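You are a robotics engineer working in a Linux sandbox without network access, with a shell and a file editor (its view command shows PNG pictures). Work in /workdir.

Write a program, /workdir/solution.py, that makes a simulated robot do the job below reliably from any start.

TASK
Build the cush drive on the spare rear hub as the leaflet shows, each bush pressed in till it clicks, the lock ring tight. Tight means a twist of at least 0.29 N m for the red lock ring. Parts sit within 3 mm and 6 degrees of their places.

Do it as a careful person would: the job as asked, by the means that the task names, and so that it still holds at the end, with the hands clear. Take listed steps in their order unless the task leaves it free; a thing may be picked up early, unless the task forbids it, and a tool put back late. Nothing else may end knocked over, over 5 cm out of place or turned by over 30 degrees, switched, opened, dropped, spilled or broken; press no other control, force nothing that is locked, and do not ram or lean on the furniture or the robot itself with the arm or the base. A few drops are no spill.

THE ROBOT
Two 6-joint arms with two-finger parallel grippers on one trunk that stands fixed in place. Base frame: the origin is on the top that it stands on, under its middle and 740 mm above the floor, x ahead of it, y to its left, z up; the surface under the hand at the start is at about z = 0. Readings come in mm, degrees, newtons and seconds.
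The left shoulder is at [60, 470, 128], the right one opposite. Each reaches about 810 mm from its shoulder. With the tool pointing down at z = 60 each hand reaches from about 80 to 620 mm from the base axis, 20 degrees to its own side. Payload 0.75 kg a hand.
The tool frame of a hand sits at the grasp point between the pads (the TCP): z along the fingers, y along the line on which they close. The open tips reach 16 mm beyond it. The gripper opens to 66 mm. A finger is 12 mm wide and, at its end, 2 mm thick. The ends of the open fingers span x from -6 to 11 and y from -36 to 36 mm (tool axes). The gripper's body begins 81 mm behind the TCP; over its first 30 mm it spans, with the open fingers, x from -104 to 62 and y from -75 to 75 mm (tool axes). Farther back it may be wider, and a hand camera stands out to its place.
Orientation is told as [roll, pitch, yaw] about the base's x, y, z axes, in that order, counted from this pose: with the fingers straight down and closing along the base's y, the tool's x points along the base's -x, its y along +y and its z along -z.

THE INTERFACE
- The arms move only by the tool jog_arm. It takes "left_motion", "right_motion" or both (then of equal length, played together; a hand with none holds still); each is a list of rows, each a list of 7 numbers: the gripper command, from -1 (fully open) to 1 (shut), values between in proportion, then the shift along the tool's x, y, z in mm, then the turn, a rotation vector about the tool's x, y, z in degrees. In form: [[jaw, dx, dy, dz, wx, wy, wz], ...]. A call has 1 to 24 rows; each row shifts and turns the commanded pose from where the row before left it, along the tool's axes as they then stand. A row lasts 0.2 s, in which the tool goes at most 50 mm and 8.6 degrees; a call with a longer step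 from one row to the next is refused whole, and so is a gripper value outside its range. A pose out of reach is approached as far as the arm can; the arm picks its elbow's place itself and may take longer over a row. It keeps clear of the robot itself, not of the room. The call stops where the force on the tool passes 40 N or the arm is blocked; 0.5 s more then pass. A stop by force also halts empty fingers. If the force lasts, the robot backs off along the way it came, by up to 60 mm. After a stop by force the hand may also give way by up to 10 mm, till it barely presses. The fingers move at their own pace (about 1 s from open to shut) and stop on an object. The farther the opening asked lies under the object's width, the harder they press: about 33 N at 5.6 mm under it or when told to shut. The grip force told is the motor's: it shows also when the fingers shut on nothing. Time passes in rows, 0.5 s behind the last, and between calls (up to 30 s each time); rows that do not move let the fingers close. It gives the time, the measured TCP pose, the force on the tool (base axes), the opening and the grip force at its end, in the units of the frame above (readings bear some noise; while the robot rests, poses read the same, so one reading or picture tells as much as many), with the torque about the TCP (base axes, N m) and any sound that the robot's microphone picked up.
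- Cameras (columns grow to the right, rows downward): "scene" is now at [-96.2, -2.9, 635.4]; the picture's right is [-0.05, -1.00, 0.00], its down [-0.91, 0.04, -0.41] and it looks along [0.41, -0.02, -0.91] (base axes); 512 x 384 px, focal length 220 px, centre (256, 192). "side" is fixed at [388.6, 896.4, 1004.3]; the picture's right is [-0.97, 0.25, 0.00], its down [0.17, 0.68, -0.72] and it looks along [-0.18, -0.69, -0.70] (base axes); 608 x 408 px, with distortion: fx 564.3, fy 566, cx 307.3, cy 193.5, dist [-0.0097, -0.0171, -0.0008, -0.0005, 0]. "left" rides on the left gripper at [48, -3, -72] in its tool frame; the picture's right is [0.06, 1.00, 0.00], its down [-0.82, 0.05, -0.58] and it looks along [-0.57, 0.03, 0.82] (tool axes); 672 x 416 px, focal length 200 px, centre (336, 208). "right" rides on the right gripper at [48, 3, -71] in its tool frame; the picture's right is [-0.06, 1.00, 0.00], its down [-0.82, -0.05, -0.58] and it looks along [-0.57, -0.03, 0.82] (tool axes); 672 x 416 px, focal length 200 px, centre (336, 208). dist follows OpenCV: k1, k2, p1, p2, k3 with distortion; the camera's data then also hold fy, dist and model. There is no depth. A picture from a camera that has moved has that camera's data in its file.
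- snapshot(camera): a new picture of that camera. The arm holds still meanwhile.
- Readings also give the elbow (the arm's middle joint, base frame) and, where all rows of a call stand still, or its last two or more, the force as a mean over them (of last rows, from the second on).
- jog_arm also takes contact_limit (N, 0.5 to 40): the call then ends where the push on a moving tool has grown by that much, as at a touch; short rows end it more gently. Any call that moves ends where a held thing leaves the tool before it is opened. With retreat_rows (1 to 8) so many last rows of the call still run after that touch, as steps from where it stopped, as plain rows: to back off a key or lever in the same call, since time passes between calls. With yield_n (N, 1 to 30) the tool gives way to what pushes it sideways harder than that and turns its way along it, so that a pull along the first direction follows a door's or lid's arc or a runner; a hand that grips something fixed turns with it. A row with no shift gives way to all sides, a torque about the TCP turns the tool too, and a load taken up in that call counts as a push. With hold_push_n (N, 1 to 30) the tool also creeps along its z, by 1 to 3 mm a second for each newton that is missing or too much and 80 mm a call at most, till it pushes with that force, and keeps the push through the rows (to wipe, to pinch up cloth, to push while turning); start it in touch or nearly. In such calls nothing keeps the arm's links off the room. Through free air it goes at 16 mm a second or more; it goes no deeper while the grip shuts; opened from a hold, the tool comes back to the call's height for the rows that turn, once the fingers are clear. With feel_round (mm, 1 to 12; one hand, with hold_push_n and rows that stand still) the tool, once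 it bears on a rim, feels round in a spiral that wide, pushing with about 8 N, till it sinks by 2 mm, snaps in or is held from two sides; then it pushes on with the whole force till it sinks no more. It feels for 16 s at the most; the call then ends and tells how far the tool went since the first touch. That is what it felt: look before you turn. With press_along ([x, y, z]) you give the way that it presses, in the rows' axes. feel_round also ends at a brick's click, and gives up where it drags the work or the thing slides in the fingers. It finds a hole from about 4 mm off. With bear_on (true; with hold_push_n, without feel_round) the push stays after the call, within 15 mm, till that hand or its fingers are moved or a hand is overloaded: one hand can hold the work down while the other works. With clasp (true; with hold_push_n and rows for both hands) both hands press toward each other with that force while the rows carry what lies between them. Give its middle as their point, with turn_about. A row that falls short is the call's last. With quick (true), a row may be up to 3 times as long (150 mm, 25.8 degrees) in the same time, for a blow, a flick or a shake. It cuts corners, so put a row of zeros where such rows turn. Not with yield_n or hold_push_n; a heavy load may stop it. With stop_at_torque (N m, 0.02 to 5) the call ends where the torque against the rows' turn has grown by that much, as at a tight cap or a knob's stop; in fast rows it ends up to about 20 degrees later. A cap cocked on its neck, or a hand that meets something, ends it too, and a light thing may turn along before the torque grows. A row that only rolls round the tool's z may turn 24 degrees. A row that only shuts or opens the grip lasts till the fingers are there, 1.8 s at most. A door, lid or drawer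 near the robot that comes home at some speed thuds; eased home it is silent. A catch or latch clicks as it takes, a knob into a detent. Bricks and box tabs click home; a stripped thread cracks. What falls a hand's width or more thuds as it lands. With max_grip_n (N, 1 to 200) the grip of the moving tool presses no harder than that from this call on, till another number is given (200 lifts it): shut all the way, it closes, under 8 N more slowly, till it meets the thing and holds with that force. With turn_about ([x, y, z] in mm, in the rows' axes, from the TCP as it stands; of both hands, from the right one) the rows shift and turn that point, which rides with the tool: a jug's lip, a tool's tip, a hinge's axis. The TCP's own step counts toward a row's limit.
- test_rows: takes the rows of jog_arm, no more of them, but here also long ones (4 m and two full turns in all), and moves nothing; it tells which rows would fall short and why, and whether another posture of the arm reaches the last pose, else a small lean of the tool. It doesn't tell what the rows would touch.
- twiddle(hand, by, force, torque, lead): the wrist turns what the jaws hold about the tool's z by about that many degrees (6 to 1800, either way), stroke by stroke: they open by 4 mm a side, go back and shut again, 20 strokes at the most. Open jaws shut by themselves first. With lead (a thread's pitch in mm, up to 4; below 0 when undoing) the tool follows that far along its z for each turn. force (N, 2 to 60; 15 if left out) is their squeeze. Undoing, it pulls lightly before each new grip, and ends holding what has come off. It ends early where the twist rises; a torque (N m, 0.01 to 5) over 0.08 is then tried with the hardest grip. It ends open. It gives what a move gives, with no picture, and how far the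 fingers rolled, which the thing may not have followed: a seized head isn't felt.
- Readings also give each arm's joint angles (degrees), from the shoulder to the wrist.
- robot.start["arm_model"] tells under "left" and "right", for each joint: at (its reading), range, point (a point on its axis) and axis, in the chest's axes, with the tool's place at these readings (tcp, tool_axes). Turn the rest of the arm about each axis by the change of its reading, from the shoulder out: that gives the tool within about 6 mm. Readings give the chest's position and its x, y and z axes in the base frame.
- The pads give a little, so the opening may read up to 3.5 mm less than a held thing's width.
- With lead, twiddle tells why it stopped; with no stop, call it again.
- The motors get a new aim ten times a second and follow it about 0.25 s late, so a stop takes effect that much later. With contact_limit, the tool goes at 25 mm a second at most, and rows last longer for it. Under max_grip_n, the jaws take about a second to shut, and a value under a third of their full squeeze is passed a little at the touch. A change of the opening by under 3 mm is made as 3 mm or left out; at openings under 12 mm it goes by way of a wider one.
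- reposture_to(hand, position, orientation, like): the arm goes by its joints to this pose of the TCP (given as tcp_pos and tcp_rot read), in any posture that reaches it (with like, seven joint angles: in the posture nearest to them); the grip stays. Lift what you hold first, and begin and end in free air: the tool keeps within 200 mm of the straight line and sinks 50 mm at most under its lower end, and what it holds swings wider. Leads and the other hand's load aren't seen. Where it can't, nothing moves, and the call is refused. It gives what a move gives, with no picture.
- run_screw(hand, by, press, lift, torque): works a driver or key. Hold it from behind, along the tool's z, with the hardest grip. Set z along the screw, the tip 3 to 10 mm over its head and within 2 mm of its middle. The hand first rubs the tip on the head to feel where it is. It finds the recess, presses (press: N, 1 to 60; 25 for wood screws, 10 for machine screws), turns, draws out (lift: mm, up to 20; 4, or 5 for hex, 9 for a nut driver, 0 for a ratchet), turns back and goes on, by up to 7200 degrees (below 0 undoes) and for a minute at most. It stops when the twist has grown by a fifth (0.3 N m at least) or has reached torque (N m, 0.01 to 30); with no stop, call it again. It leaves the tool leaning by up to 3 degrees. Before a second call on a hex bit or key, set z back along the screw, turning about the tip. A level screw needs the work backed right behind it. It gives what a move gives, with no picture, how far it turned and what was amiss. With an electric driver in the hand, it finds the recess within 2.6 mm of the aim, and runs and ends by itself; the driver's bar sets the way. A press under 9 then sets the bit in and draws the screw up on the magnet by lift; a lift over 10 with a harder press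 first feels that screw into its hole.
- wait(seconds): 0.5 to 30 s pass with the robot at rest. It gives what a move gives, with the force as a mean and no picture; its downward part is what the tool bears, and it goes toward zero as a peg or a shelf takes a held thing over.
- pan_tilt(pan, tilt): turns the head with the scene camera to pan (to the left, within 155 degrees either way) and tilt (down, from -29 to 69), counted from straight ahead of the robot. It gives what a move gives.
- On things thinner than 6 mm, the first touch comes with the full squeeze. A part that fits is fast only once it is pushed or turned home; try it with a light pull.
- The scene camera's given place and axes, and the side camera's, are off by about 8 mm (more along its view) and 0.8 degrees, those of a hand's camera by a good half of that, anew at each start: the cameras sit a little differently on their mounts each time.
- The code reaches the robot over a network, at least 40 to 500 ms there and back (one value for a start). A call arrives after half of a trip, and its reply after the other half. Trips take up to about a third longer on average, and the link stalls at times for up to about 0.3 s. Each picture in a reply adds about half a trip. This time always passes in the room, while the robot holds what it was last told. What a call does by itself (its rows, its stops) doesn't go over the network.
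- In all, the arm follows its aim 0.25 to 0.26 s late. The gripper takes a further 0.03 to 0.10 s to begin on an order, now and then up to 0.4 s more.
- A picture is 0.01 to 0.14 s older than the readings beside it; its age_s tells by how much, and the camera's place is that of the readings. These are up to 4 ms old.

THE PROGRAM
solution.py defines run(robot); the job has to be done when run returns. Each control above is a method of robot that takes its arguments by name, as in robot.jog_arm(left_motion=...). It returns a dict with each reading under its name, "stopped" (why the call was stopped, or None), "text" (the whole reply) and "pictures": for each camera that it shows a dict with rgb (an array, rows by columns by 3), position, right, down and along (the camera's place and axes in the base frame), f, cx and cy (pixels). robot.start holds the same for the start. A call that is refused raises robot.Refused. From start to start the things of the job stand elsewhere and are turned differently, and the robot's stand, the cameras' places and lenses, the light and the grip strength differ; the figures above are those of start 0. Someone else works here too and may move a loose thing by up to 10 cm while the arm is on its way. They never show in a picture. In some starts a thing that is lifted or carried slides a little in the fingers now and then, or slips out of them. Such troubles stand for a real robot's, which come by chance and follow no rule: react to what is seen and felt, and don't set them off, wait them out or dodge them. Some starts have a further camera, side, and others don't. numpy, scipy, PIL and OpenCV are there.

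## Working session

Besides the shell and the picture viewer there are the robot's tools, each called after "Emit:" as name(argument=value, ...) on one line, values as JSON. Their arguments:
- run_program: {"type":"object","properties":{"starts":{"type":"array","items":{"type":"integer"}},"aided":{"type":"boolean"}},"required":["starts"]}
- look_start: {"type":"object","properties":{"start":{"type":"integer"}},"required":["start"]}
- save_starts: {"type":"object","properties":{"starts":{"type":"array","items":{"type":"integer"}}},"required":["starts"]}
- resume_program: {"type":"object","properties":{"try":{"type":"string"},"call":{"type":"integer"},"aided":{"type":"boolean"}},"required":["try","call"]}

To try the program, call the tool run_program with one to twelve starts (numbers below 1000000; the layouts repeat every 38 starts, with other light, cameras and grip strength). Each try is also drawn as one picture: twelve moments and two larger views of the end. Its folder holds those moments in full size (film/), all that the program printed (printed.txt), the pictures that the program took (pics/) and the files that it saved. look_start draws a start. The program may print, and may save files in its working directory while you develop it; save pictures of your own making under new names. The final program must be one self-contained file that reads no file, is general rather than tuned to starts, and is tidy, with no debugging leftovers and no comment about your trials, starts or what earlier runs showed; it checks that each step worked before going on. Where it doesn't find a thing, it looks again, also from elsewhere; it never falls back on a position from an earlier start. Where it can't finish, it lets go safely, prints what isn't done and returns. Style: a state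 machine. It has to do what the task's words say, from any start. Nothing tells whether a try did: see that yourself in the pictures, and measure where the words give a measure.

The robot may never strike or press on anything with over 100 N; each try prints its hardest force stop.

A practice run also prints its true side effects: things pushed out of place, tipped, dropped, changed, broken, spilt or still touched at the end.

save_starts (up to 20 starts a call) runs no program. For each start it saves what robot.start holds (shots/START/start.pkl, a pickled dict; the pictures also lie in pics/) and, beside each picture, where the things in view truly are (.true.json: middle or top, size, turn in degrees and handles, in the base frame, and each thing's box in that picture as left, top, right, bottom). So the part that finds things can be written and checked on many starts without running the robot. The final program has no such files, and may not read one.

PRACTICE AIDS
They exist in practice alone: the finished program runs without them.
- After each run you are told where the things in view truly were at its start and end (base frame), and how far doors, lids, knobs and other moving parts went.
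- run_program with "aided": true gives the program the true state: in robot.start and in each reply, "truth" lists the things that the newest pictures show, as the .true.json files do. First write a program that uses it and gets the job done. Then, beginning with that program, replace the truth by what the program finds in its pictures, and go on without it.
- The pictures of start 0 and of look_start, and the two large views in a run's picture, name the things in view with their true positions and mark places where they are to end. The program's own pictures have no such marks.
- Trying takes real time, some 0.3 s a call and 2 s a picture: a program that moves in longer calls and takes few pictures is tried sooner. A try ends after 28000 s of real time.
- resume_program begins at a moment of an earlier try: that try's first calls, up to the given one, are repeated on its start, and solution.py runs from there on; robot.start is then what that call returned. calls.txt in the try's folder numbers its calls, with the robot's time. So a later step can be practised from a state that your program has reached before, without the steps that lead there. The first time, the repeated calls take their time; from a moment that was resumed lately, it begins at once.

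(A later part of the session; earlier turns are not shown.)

```bash
cd /workdir && ls && ls dev src runs && cat build.sh && cat src/0_head.py src/a_geom.py
```

```text
build.sh
dev
lst.py
mont.py
pics
rm.py
runs
shots
solution.py
src
start0
dev:
X004.pkl
__pycache__
base0.py
exp0.py
kin_t.py
lib.py
plot.py
rec.py
sol.py
t1.py
t10.py
t2.py
t3.py
t4.py
t5.py
t6.py
t7.py
t8.py
t9.py
vis0.py

runs:
003_start0
004_start2
005_start2
006_start2
007_start22
007_start24
007_start6
008_start24

src:
0_head.py
a_geom.py
b_vision.py
c_arm.py
#!/bin/bash
cd /workdir
python3 - <<'P'
import glob
parts=[open(f).read().strip('\n') for f in sorted(glob.glob('src/*.py'))]
open('dev/sol.py','w').write('\n\n\n'.join(parts)+'\n')
P
"""Builds the cush drive on the spare rear hub."""

import math

import cv2
import numpy as np
from scipy.spatial.transform import Rotation
# ---------------------------------------------------------------- geometry

DOWN = np.diag([-1.0, 1.0, -1.0])
UP = np.array([0.0, 0.0, 1.0])


def rot(vector):
    """Rotation matrix of a rotation vector in degrees."""
    return cv2.Rodrigues(np.radians(np.asarray(vector, float)))[0]


def rotvec(matrix):
    return Rotation.from_matrix(matrix[:3, :3]).as_rotvec(degrees=True)


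def rot_y(angle):
    c, s = math.cos(math.radians(angle)), math.sin(math.radians(angle))
    return np.array([[c, 0, s], [0, 1, 0], [-s, 0, c]])


def rot_z(angle):
    c, s = math.cos(math.radians(angle)), math.sin(math.radians(angle))
    return np.array([[c, -s, 0], [s, c, 0], [0, 0, 1]])


def pose(position=(0, 0, 0), rotation=None):
    out = np.eye(4)
    out[:3, 3] = position
    if rotation is not None:
        out[:3, :3] = rotation
    return out


def small_pose(change):
    """Pose of a shift (first three numbers) and a rotation vector (last three)."""
    return pose(change[:3], rot(change[3:]))


def inverse(frame):
    return pose(-frame[:3, :3].T @ frame[:3, 3], frame[:3, :3].T)


def apply(frame, points):
    return np.asarray(points, float) @ frame[:3, :3].T + frame[:3, 3]


def shifted(frame, shift):
    return pose(frame[:3, 3] + shift, frame[:3, :3])


def raised(frame, height):
    return shifted(frame, UP * height)


def at_height(frame, height):
    return raised(frame, height - frame[2, 3])


def heading(vector):
    return math.degrees(math.atan2(vector[1], vector[0]))


def toward(angle):
    return np.array([math.cos(math.radians(angle)), math.sin(math.radians(angle)), 0.0])


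def wrap(angle, period=360.0):
    return (angle + period / 2) % period - period / 2


def flat_distance(a, b):
    return math.hypot(a[0] - b[0], a[1] - b[1])


def lean(frame):
    """Angle between a frame's z axis and the vertical."""
    return math.degrees(math.acos(np.clip(frame[2, 2], -1, 1)))


def hand_pose(position, yaw, tilt=0.0):
    """Fingers down, the camera facing `yaw`, the fingers swung that way by `tilt`."""
    return pose(position, rot_z(yaw) @ rot_y(-tilt) @ DOWN)


# ---------------------------------------------------------------- arm kinematics

SIGN = {"left": -1, "right": 1}
UPPER_ARM = np.array([59.55, 0.0, 300.0])
FOREARM = 300.0
WRIST_TO_TCP = 199.8
JOINT_LOW = np.array([-170, -95, 33, -80, 20, -168])
JOINT_HIGH = np.array([170, 66, 172, 80, 120, 168])


def shoulder(side):
    return np.array([60.0, -470.0 * SIGN[side], 128.0])


def forward(side, q):
    sign = SIGN[side]
    turn = rot_z(sign * q[0]) @ rot_y(q[1])
    place = shoulder(side) + turn @ UPPER_ARM
    turn = turn @ rot_y(q[2])
    place = place + turn[:, 2] * FOREARM
    turn = turn @ rot_z(sign * q[3]) @ rot_y(q[4]) @ rot_z(sign * q[5])
    return pose(place + turn[:, 2] * WRIST_TO_TCP, turn)


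def joints(side, tool):
    """Elbow-up joint angles of a tool pose; the arm stays stretched for poses beyond it."""
    sign = SIGN[side]
    wrist = tool[:3, 3] - tool[:3, 2] * WRIST_TO_TCP - shoulder(side)
    upper = math.hypot(UPPER_ARM[0], UPPER_ARM[2])
    crank = math.atan2(UPPER_ARM[0], UPPER_ARM[2])
    bend = math.acos(max(-1.0, min(1.0, (wrist @ wrist - upper ** 2 - FOREARM ** 2) / (2 * upper * FOREARM))))
    lift = (math.atan2(math.hypot(wrist[0], wrist[1]), wrist[2]) - crank
            - math.atan2(FOREARM * math.sin(bend), upper + FOREARM * math.cos(bend)))
    swing, lift, elbow = heading(wrist), math.degrees(lift), math.degrees(bend + crank)
    rest = (rot_z(swing) @ rot_y(lift + elbow)).T @ tool[:3, :3]
    roll = math.degrees(math.atan2(rest[1, 2], rest[0, 2]))
    pitch = math.degrees(math.acos(max(-1.0, min(1.0, rest[2, 2]))))
    spin = math.degrees(math.atan2(rest[2, 1], -rest[2, 0]))
    return np.array([sign * swing, lift, elbow, sign * roll, pitch, sign * spin])


def read_pose(reply, side):
    turn = Rotation.from_euler("xyz", reply[side + "_tcp_rot"], degrees=True).as_matrix()
    return pose(reply[side + "_tcp_pos"], turn @ DOWN)


def joint_lag(q):
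    """How far the motors' aim leads each joint while its angle falls (first) and rises (second)."""
    stretch = 306 * math.sin(math.radians(q[1] + 11.2)) + FOREARM * math.sin(math.radians(q[1] + q[2]))
    return (np.array([-0.17, -max(0.4, 0.005 * stretch - 0.43), -0.6, -0.18, -0.2, -0.2]),
            np.array([0.17, 0.6, 0.2, 0.18, 0.3, 0.2]))
```

```bash
cd /workdir && cat src/b_vision.py
```

```text
# ---------------------------------------------------------------- pictures

class View:
    """A picture with its camera's pose."""

    def __init__(self, picture, frame=None):
        self.rgb = np.ascontiguousarray(picture["rgb"][..., :3])
        self.focal = picture["f"]
        self.centre = np.array([picture["cx"], picture["cy"]]) - 0.5
        self.frame = self.told_frame(picture) if frame is None else frame
        self.hidden = np.zeros(self.rgb.shape[:2], bool)
        self.colour = cv2.GaussianBlur(self.rgb.astype(np.float32), (0, 0), 0.7)
        self.grey = self.colour.mean(axis=2)

    @staticmethod
    def told_frame(picture):
        axes = np.array([picture["right"], picture["down"], picture["along"]], float).T
        return pose(picture["position"], Rotation.from_matrix(axes).as_matrix())

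    @property
    def eye(self):
        return self.frame[:3, 3]

    def project(self, points):
        local = (np.asarray(points, float) - self.eye) @ self.frame[:3, :3]
        return local[..., :2] / np.maximum(local[..., 2:], 1e-3) * self.focal + self.centre

    def on_level(self, pixels, height):
        pixels = np.asarray(pixels, float)
        rays = np.concatenate([(pixels - self.centre) / self.focal, np.ones(pixels.shape[:-1] + (1,))], -1)
        rays = rays @ self.frame[:3, :3].T
        return self.eye + rays * ((height - self.eye[2]) / np.minimum(rays[..., 2:], -1e-6))

    def shows(self, pixels, border=2):
        rows, columns = self.hidden.shape
        inside = ((pixels[..., 0] >= border) & (pixels[..., 0] < columns - 1 - border)
                  & (pixels[..., 1] >= border) & (pixels[..., 1] < rows - 1 - border))
        return inside & ~nearest(self.hidden, pixels)

    def from_above(self, image, low, high, height, step):
        """The image laid onto a level plane; rows run along x and columns along y."""
        x, y = np.meshgrid(np.arange(low[0], high[0], step), np.arange(low[1], high[1], step), indexing="ij")
        return sample(image, self.project(np.stack([x, y, np.full(x.shape, float(height))], -1)))


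def nearest(image, pixels):
    columns = np.clip(np.rint(pixels[..., 0]), 0, image.shape[1] - 1).astype(int)
    rows = np.clip(np.rint(pixels[..., 1]), 0, image.shape[0] - 1).astype(int)
    return image[rows, columns]


def sample(image, pixels):
    grid = np.clip(pixels, -1e4, 1e4).astype(np.float32)
    flat = grid.reshape(grid.shape[0], -1, 2)
    values = cv2.remap(image, flat, None, cv2.INTER_LINEAR, borderMode=cv2.BORDER_REPLICATE)
    return values.reshape(pixels.shape[:-1] + image.shape[2:])


class Edges:
    """Points on a model's edges, each with the edge's direction and the way across it.

    `rise` is +1 where the image should brighten across the edge, -1 where it should darken
    and 0 where it may do either. `layer` picks the image in which the edge is sought.
    """

    def __init__(self, points, along, across, rise, layer=0):
        self.points = np.asarray(points, float).reshape(-1, 3)
        count = len(self.points)
        self.along = np.broadcast_to(along, (count, 3)).astype(float)
        self.across = np.broadcast_to(across, (count, 3)).astype(float)
        self.rise = np.broadcast_to(rise, count).astype(float)
        self.layer = np.broadcast_to(layer, count).astype(int)

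    def fields(self):
        return self.points, self.along, self.across, self.rise, self.layer

    def __add__(self, other):
        return Edges(*[np.concatenate(pair) for pair in zip(self.fields(), other.fields())])

    def __getitem__(self, keep):
        return Edges(*[field[keep] for field in self.fields()])

    def __len__(self):
        return len(self.points)


def arc(centre, radius, count, rise, layer=0, start=0.0, span=360.0):
    angles = np.radians(start + (np.arange(count) + 0.5) * span / count)
    outward = np.stack([np.cos(angles), np.sin(angles), 0 * angles], 1)
    return Edges(np.asarray(centre, float) + radius * outward, np.cross(UP, outward), outward, rise, layer)


def stroke(start, end, across, count, rise, layer=0):
    start, end = np.asarray(start, float), np.asarray(end, float)
    shares = (np.arange(count)[:, None] + 0.5) / count
    return Edges(start + shares * (end - start), (end - start) / np.linalg.norm(end - start), across, rise, layer)


def joined(pieces):
    return Edges(*[np.concatenate(field) for field in zip(*[piece.fields() for piece in pieces])])


def edge_pixels(view, frame, edges):
    """Where the edge points fall in the picture, with the unit directions along and across."""
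    pixels = view.project(apply(frame, edges.points))
    along = view.project(apply(frame, edges.points + 0.05 * edges.along)) - pixels
    along /= np.maximum(np.linalg.norm(along, axis=1, keepdims=True), 1e-9)
    across = np.stack([along[:, 1], -along[:, 0]], 1)
    outward = view.project(apply(frame, edges.points + 0.05 * edges.across)) - pixels
    return pixels, along, across * np.where((outward * across).sum(1) < 0, -1, 1)[:, None]


def seek_edges(layers, edges, pixels, along, across, reach):
    """Offset and contrast of the strongest fitting edge within `reach` pixels of each point."""
    steps = np.arange(-reach - 1, reach + 1.01, 0.25)
    lines = pixels[:, None, None] + steps[:, None, None] * across[:, None, None] \
        + np.array([-0.8, 0, 0.8])[:, None] * along[:, None, None]
    profiles = np.zeros((len(edges), len(steps)))
    for index in np.unique(edges.layer):
        mine = edges.layer == index
        profiles[mine] = sample(layers[index], lines[mine]).mean(axis=2)
    slopes = profiles[:, 6:] - profiles[:, :-6]
    slopes = np.where(edges.rise[:, None] == 0, np.abs(slopes), slopes * edges.rise[:, None])
    places = steps[3:-3]
    best = (slopes * (1 - 0.35 * (places / (reach + 0.5)) ** 2)).argmax(axis=1)
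    rows = np.arange(len(best))
    for _ in range(3):
        best = np.clip(best, 1, len(places) - 2)
        best = best + np.stack([slopes[rows, best + k] for k in (-1, 0, 1)]).argmax(axis=0) - 1
    at_end = (best == 0) | (best == len(places) - 1)
    best = np.clip(best, 1, len(places) - 2)
    before, peak, after = (slopes[rows, best + k] for k in (-1, 0, 1))
    fine = np.clip(0.5 * (before - after) / np.minimum(before - 2 * peak + after, -1e-9), -1, 1)
    return places[best] + 0.25 * fine, np.where(at_end, 0, peak)


class Fit:
    """A fitted pose, the share of its visible edge points that match, and its information matrix."""

    def __init__(self, frame, share, count, information):
        self.frame, self.share, self.count, self.information = frame, share, count, information


def fit_model(view, layers, outline, frame, spread, reaches, contrast=6.0):
    """Pulls a model's edges onto those of the picture.

    `outline` gives the edges seen from an eye in the model's frame. `spread` tells by how many
    mm and degrees, in the model's axes, the pose may stray from `frame`.
    """
    start, stiffness = frame, 1 / np.asarray(spread, float) ** 2
    share, count, information = 0.0, 0, np.zeros((6, 6))
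    for reach in reaches:
        edges = outline(apply(inverse(frame), view.eye))
        edges = edges[view.shows(view.project(apply(frame, edges.points)))]
        if len(edges) < 8:
            return Fit(frame, 0.0, 0, information)
        pixels, along, across = edge_pixels(view, frame, edges)
        offsets, strength = seek_edges(layers, edges, pixels, along, across, reach)
        slopes = np.stack([((view.project(apply(frame @ small_pose(0.01 * unit), edges.points)) - pixels)
                            * across).sum(1) / 0.01 for unit in np.eye(6)], 1)
        trust = np.clip(strength / contrast - 0.6, 0, 1)
        away = inverse(start) @ frame
        away = np.concatenate([away[:3, 3], rotvec(away)])
        step = np.zeros(6)
        for scale in np.geomspace(reach, max(0.35, reach / 8), 6):
            weights = trust / (1 + ((offsets - slopes @ step) / scale) ** 2) ** 2 / 0.5 ** 2
            information = slopes.T @ (slopes * weights[:, None])
            step = np.linalg.solve(information + np.diag(stiffness), slopes.T @ (weights * offsets) - stiffness * away)
        frame = frame @ small_pose(step)
        count = int(((np.abs(offsets - slopes @ step) < 0.7) & (strength > contrast)).sum())
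        share = count / len(edges)
    return Fit(frame, share, count, information)


def slide_model(view, layers, outline, frames, shifts, gap=2.0, cap=25.0):
    """The best of some poses, each tried at many shifts, by the contrast across the model's edges."""
    best_score, best_frame = -np.inf, frames[0]
    for frame in frames:
        edges = outline(apply(inverse(frame), view.eye))
        edges = edges[::max(1, len(edges) // 110)]
        across = edge_pixels(view, frame, edges)[2] * gap
        pixels = view.project(apply(frame, edges.points)[None] + shifts[:, None])
        steps = np.zeros(pixels.shape[:2])
        for index in np.unique(edges.layer):
            mine = edges.layer == index
            steps[:, mine] = (nearest(layers[index], pixels[:, mine] + across[mine])
                              - nearest(layers[index], pixels[:, mine] - across[mine]))
        steps = np.where(edges.rise == 0, np.abs(steps), steps * edges.rise)
        scores = (np.clip(steps, -cap, cap) * view.shows(pixels)).mean(axis=1)
        if scores.max() > best_score:
            best_score, best_frame = scores.max(), shifted(frame, shifts[scores.argmax()])
    return best_frame, best_score


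def grid(reach, step, heights=(0,)):
    line = np.arange(-reach, reach + step / 2, step)
    return np.stack(np.meshgrid(line, line, heights), -1).reshape(-1, 3).astype(float)


# ---------------------------------------------------------------- the hub

HUB_TOP = 77.0
HUB_RADIUS = 68.0
PITCH_RADIUS = 46.0
POCKET_RADIUS = 15.1


def five_places(radius=PITCH_RADIUS, height=0.0, turn=0.0):
    return np.array([radius * toward(72 * k + turn) + UP * height for k in range(5)])


HUB_EDGES = joined([arc((0, 0, 0), HUB_RADIUS, 100, -1)] + [arc(p, POCKET_RADIUS, 30, 1) for p in five_places()])


def spot_hub(view):
    """The hub's face in a wide view, and how well it matches."""
    step, half, low = 2.0, 76, np.array([50.0, -350.0])
    level = view.from_above(view.grey, low, (600, 350), HUB_TOP, step)
    x, y = np.meshgrid(*[np.arange(-half, half + 1, step)] * 2, indexing="ij")
    mask = (np.hypot(x, y) < HUB_RADIUS + 6).astype(np.float32)
    best = (-1.0, None)
    for turn in range(-36, 36, 4):
        face = np.hypot(x, y) < HUB_RADIUS
        for pocket in five_places(turn=turn):
            face &= np.hypot(x - pocket[0], y - pocket[1]) > POCKET_RADIUS
        pattern = cv2.GaussianBlur(face.astype(np.float32), (0, 0), 1)
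        scores = np.nan_to_num(cv2.matchTemplate(level, pattern, cv2.TM_CCOEFF_NORMED, mask=mask), posinf=0, neginf=0)
        if scores.max() > best[0]:
            place = low + half + step * np.array(np.unravel_index(scores.argmax(), scores.shape))
            best = (float(scores.max()), pose([*place, HUB_TOP], rot_z(turn)))
    return best[1], best[0]


def fit_hub(view, guess, doubt):
    """The empty hub's pose in a hand picture, from a guess that may be `doubt` mm off."""
    layers, outline = [view.grey], lambda eye: HUB_EDGES
    if doubt > 4:
        turns = [guess @ pose(rotation=rot_z(turn)) for turn in (-8, -4, 0, 4, 8)]
        guess = slide_model(view, layers, outline, turns, grid(doubt, 3, (-16, -8, 0, 8, 16)), gap=3)[0]
    return fit_model(view, layers, outline, guess, [30, 30, 30, 10, 10, 10], (7, 5, 4, 3, 2, 2), contrast=8)
```

```bash
cd /workdir && cat src/c_arm.py && cat dev/rec.py dev/exp0.py && cat solution.py && cat rm.py mont.py
```

```text
# ---------------------------------------------------------------- the robot

OPEN_WIDTH = 66.0
SHUT = 1.0


def jaw_for(width):
    return float(np.clip(1 - 2 * width / OPEN_WIDTH, -1, 1))


class Link:
    """Passes calls to the robot and keeps the newest readings."""

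    def __init__(self, robot):
        self.robot, self.reply = robot, robot.start

    def call(self, control, **arguments):
        self.reply = getattr(self.robot, control)(**arguments)
        return self.reply

    def picture(self, camera):
        return self.robot.snapshot(camera=camera)["pictures"][camera]


class Arm:
    """One arm, moved in true poses: its calibration and its joints' friction are allowed for."""

    # Corrections: base shift (3) and tilt (2), joint offsets (6), camera shift (3) and turn (3).
    SPREAD = np.array([3, 3, 2, 0.3, 0.3, 1.5, 0.4, 0.5, 3, 2.5, 4, 4, 4, 4, 0.4, 0.4, 0.4])

    def __init__(self, link, side):
        self.link, self.side = link, side
        self.errors = np.zeros(len(self.SPREAD))
        self.jaw = -1.0
        self.aim = self.q
        self.mount = inverse(read_pose(link.reply, side)) @ View.told_frame(link.reply["pictures"][side])

    @property
    def q(self):
        return joints(self.side, read_pose(self.link.reply, self.side))

    @property
    def width(self):
        return self.link.reply[self.side + "_gripper_width"]

    @property
    def force(self):
        return np.array(self.link.reply[self.side + "_ft_force"])

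    @property
    def tool(self):
        return self.true_tool(self.q, self.errors)

    def base_error(self, errors):
        pivot = pose(shoulder(self.side))
        return pivot @ small_pose([*errors[:5], 0]) @ inverse(pivot)

    def true_tool(self, q, errors):
        return self.base_error(errors) @ forward(self.side, q + errors[5:11])

    def true_camera(self, told, errors):
        q = joints(self.side, told @ inverse(self.mount))
        return self.true_tool(q, errors) @ self.camera_in_tool(errors)

    def camera_in_tool(self, errors):
        return pose(errors[11:14]) @ self.mount @ pose(rotation=rot(errors[14:]))

    def q_for(self, tool):
        return joints(self.side, inverse(self.base_error(self.errors)) @ tool) - self.errors[5:11]

    def reaches(self, tool):
        q = self.q_for(tool)
        return bool(np.all(q > JOINT_LOW) and np.all(q < JOINT_HIGH))

    def look(self):
        picture = self.link.picture(self.side)
        told = View.told_frame(picture)
        view = View(picture, self.true_camera(told, self.errors))
        view.told = told
        view.tool = view.frame @ inverse(self.camera_in_tool(self.errors))
        return view

    # -- moving

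    def between(self, start, end, step):
        """Joint angles along a path that swings round the shoulder and keeps the wrist in range."""
        def polar(q):
            tool = forward(self.side, q)
            arm = tool[:3, 3] - shoulder(self.side)
            swing = heading(arm)
            local = rot_z(-swing) @ tool[:3, :3] @ DOWN
            axis = np.cross(UP, local[:, 2])
            tip = axis * math.degrees(math.acos(min(1, local[2, 2]))) / max(np.linalg.norm(axis), 1e-9)
            spin = heading((rot(-tip) @ local)[:, 0])
            return np.array([swing, math.hypot(arm[0], arm[1]), arm[2], tip[0], tip[1], spin])

        def unfold(values):
            swing, radius, height, tip_x, tip_y, spin = values
            return pose(shoulder(self.side) + radius * toward(swing) + UP * height,
                        rot_z(swing) @ rot([tip_x, tip_y, 0]) @ rot_z(spin) @ DOWN)

        first, last = polar(start), polar(end)
        change = last - first
        length = math.hypot(math.radians(change[0]) * max(first[1], last[1]), *change[1:3])
        turn = math.hypot(change[0] + change[5], *change[3:5])
        count = max(1, math.ceil(length / step), math.ceil(turn / 7.5))
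        return [joints(self.side, unfold(first + change * (k + 1) / count)) for k in range(count)]

    def path(self, tools, step):
        route, q = [], self.q
        for tool in tools:
            route += self.between(q, self.q_for(tool), step)
            q = route[-1]
        return route

    def rows_to(self, start, end):
        """Rows that take the motors' aim from one set of joint angles to another."""
        before, after = forward(self.side, start), forward(self.side, end)
        change = inverse(before) @ after
        turn = rotvec(change)
        if np.linalg.norm(change[:3, 3]) > 49 or np.linalg.norm(turn) > 8.5:
            return self.rows_to(start, (start + end) / 2) + self.rows_to((start + end) / 2, end)
        return [[self.jaw, *map(float, change[:3, 3]), *map(float, turn)]]

    def follow(self, route, **options):
        """Moves through joint angles, with each aim led by the joint's lag."""
        rows, aim, held = [], self.aim, self.q
        start, going = held.copy(), np.zeros(6)
        for q in route:
            moving = np.abs(q - held) > 0.04
            going = np.where(moving, np.sign(q - held), going)
            held = np.where(moving, q, held)
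            falling, rising = joint_lag(q)
            following = np.where(moving, q + np.where(going > 0, rising, falling), aim)
            rows += self.rows_to(aim, following)
            aim = following
        reply = self.send(rows, **options)
        self.aim = aim
        q = self.q
        falling, rising = joint_lag(q)
        implied = q + np.where(going > 0, rising, falling)
        self.aim = np.where(going != 0, aim + GAIN * (implied - aim), np.clip(aim, q + falling, q + rising))
        return reply

    def send(self, rows, **options):
        for first in range(0, len(rows), 24):
            reply = self.link.call("jog_arm", **{self.side + "_motion": rows[first:first + 24]}, **options)
            if reply["stopped"]:
                break
        return reply

    def still(self, count):
        return [[self.jaw, 0, 0, 0, 0, 0, 0]] * count

    def move(self, *tools, step=35.0, **options):
        return self.follow(self.path(tools, step), **options)

    def set_jaw(self, jaw, **options):
        self.jaw = jaw
        return self.send(self.still(2), **options)


GAIN = 1.0


class Calibration:
    """Finds both arms' errors and the hub's pose from the hands' views of the hub."""

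    def __init__(self, arms, hub):
        self.arms, self.hub, self.sightings = arms, hub, []

    def add(self, arm, view, fit):
        noise = np.linalg.inv(fit.information + 1e-6 * np.eye(6)) + np.diag([0.15] * 3 + [0.08] * 3) ** 2
        weight = np.linalg.cholesky(np.linalg.inv(noise)).T
        self.sightings.append((arm, view.told, inverse(view.frame) @ fit.frame, weight))
        self.solve()

    def unpack(self, values):
        size = len(Arm.SPREAD)
        hub = pose([values[0], values[1], HUB_TOP], rot_z(values[2]))
        return hub, {side: values[3 + k * size:3 + (k + 1) * size] for k, side in enumerate(self.arms)}

    def misfit(self, values):
        hub, errors = self.unpack(values)
        terms = [errors[side] / Arm.SPREAD for side in self.arms]
        for arm, told, seen, weight in self.sightings:
            gap = inverse(arm.true_camera(told, errors[arm.side]) @ seen) @ hub
            terms.append(weight @ np.concatenate([gap[:3, 3], np.degrees(cv2.Rodrigues(gap[:3, :3])[0].ravel())]))
        return np.concatenate(terms)

    def solve(self):
        values = np.concatenate([self.hub[:2, 3], [heading(self.hub[:, 0])]] + [arm.errors for arm in self.arms.values()])
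        for _ in range(2):
            misfit = self.misfit(values)
            slopes = np.stack([(self.misfit(values + 1e-3 * unit) - misfit) / 1e-3 for unit in np.eye(len(values))], 1)
            values = values - np.linalg.lstsq(slopes, misfit, rcond=None)[0]
        self.hub, errors = self.unpack(values)
        for side, arm in self.arms.items():
            arm.errors = errors[side]
        self.worst = float(np.abs(self.misfit(values)).max())
import pickle,numpy as np,time
np.set_printoptions(suppress=True,precision=2,linewidth=200)
class Rec:
    """records every call for offline study"""
    def __init__(s,robot):
        s.robot=robot;s.start=robot.start;s.Refused=robot.Refused;s.n=0
        s.f=open('calls.pkl','wb');s.t=open('log.txt','w');s.dump(('start',{},robot.start))
    def dump(s,x): pickle.dump(x,s.f);s.f.flush()
    def log(s,*a): print('[%d]'%s.n,*a,file=s.t,flush=True)
    def __getattr__(s,name):
        def f(**kw):
            r=getattr(s.robot,name)(**kw);s.n+=1;s.dump((name,kw,r));s.last=r;return r
        return f
def load(run):
    import glob
    f=open(sorted(glob.glob(f'/workdir/runs/{run}*'))[-1]+'/calls.pkl','rb');out=[]
    while True:
        try: out.append(pickle.load(f))
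        except EOFError: return out
from sol import *
import sol
from rec import *
PARK={'left':hand_pose([280,420,250],0),'right':hand_pose([280,-420,250],0)}
def setup(robot,sides=('left','right')):
    link=Link(robot);arms={s:Arm(link,s) for s in ('left','right')}
    hub,sc=spot_hub(View(robot.start['pictures']['scene']))
    cal=Calibration(arms,hub)
    for s,a in arms.items(): a.move(PARK[s])
    for s in sides:
        a=arms[s];az=heading(hub[:3,3]-shoulder(s));n=0
        for spin,back,z,tilt in ((0,20,200,0),(-70,0,195,0),(-140,0,200,0),(0,150,130,20),(70,0,195,0),(140,0,200,0)):
            yaw=az+spin
            T=hand_pose([*(cal.hub[:3,3]-back*toward(yaw))[:2],z],yaw,tilt)
            while not a.reaches(T): T=shifted(T,-5*toward(az))
            a.move(at_height(a.tool,max(a.tool[2,3],195)),at_height(T,max(z,195)),T)
            v=a.look();f=fit_hub(v,cal.hub,36 if n==0 else 15)
            robot.log(s,'hub',f.share,f.count,(f.frame[:3,3]-cal.hub[:3,3]))
            if f.share>.5: cal.add(a,v,f);n+=1
        robot.log(s,a.errors,cal.hub[:3,3],cal.worst)
        a.move(PARK[s])
    robot.dump(('cal',{s:a.errors for s,a in arms.items()},cal.hub))
    return link,arms,cal
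import sys; sys.path.insert(0,'/workdir/dev')
from exp0 import *
def run(robot):
    robot=Rec(robot)
    link,arms,cal=setup(robot)
    L,R=arms['left'],arms['right']
    # own fingers at several openings
    for a,p,yaw in ((L,[200,200,150],-150),(R,[200,-200,150],150)):
        a.move(hand_pose(p,yaw,-10))
        for w in (66,48,30,15,0):
            a.set_jaw(jaw_for(w));a.send(a.still(3));a.look();robot.log(a.side,w,a.width)
        a.set_jaw(-1);a.move(PARK[a.side])
    # the other gripper
    for yaw in (0,-90,-180+10):
        L.move(hand_pose([280,110,170],yaw))
        R.move(hand_pose([280,-110,240],90,42));R.look();robot.log('grip',yaw,L.tool)
    L.move(PARK['left'])
    R.move(hand_pose([275,-130,130],90,45));R.look()
    R.move(hand_pose([275,-130,200],90,20),PARK['right'])
    # settling
    rng=np.random.default_rng(0)
    for gain in (1.0,0.5):
        sol.GAIN=gain
        for k in range(6):
            T=hand_pose([300+rng.uniform(-30,30),50+rng.uniform(-20,20),185],rng.uniform(-150,30))
            L.move(raised(shifted(T,rng.uniform(-40,40,3)*[1,0,0]+[0,80,0]),25),raised(T,15),T)
            out=''
            for it in range(5):
                E=L.tool;out+=' | %5.1f %5.1f %5.1f  %.1f'%(*(E[:3,3]-T[:3,3]),np.linalg.norm(rotvec(inverse(E)@T)))
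                L.move(T)
            robot.log(gain,out)
import sys,cv2,numpy as np,glob
# rm.py run cols scale ids...   (hand pictures turned upright)
run=sys.argv[1];cols=int(sys.argv[2]);sc=float(sys.argv[3])
run=glob.glob(f'runs/{run}*')[0]
ims=[]
for n in sys.argv[4:]:
    f=sorted(glob.glob(f'{run}/pics/{n}*.png'))[0]
    i=cv2.imread(f)
    if 'left' in f or 'right' in f: i=cv2.rotate(i,cv2.ROTATE_180)
    i=cv2.resize(i,None,fx=sc,fy=sc,interpolation=cv2.INTER_CUBIC if sc>1 else cv2.INTER_AREA)
    cv2.putText(i,f.split('/')[-1],(3,14),cv2.FONT_HERSHEY_SIMPLEX,0.5,(0,255,255),1)
    ims.append(i)
h=max(i.shape[0] for i in ims);w=max(i.shape[1] for i in ims)
rows=(len(ims)+cols-1)//cols
M=np.zeros((rows*h,cols*w,3),np.uint8)
for k,i in enumerate(ims):
    r,c=divmod(k,cols);M[r*h:r*h+i.shape[0],c*w:c*w+i.shape[1]]=i
cv2.imwrite('pics/m.png',M)
import sys,cv2,numpy as np
# mont.py out cols scale files...
out=sys.argv[1];cols=int(sys.argv[2]);sc=float(sys.argv[3]);fs=sys.argv[4:]
ims=[cv2.imread(f) for f in fs]
ims=[cv2.resize(i,None,fx=sc,fy=sc,interpolation=cv2.INTER_CUBIC if sc>1 else cv2.INTER_AREA) for i in ims]
h=max(i.shape[0] for i in ims);w=max(i.shape[1] for i in ims)
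rows=(len(ims)+cols-1)//cols
M=np.zeros((rows*h,cols*w,3),np.uint8)
for k,i in enumerate(ims):
    r,c=divmod(k,cols);M[r*h:r*h+i.shape[0],c*w:c*w+i.shape[1]]=i
    cv2.putText(M,'/'.join(fs[k].split('/')[-3:])[-40:],(c*w+3,r*h+12),cv2.FONT_HERSHEY_SIMPLEX,0.4,(0,255,255),1)
cv2.imwrite(out,M)
```

```bash
cd /workdir && python3 rm.py 008 2 1 043 047 050 054 057 066 && cp pics/m.png pics/a.png && python3 rm.py 008 2 1 087 090 094 098 && cp pics/m.png pics/b.png; ls start0/pics
```

```text
000_left.json
000_left.png
000_right.json
000_right.png
000_scene.json
000_scene.png
000_side.json
000_side.png
```

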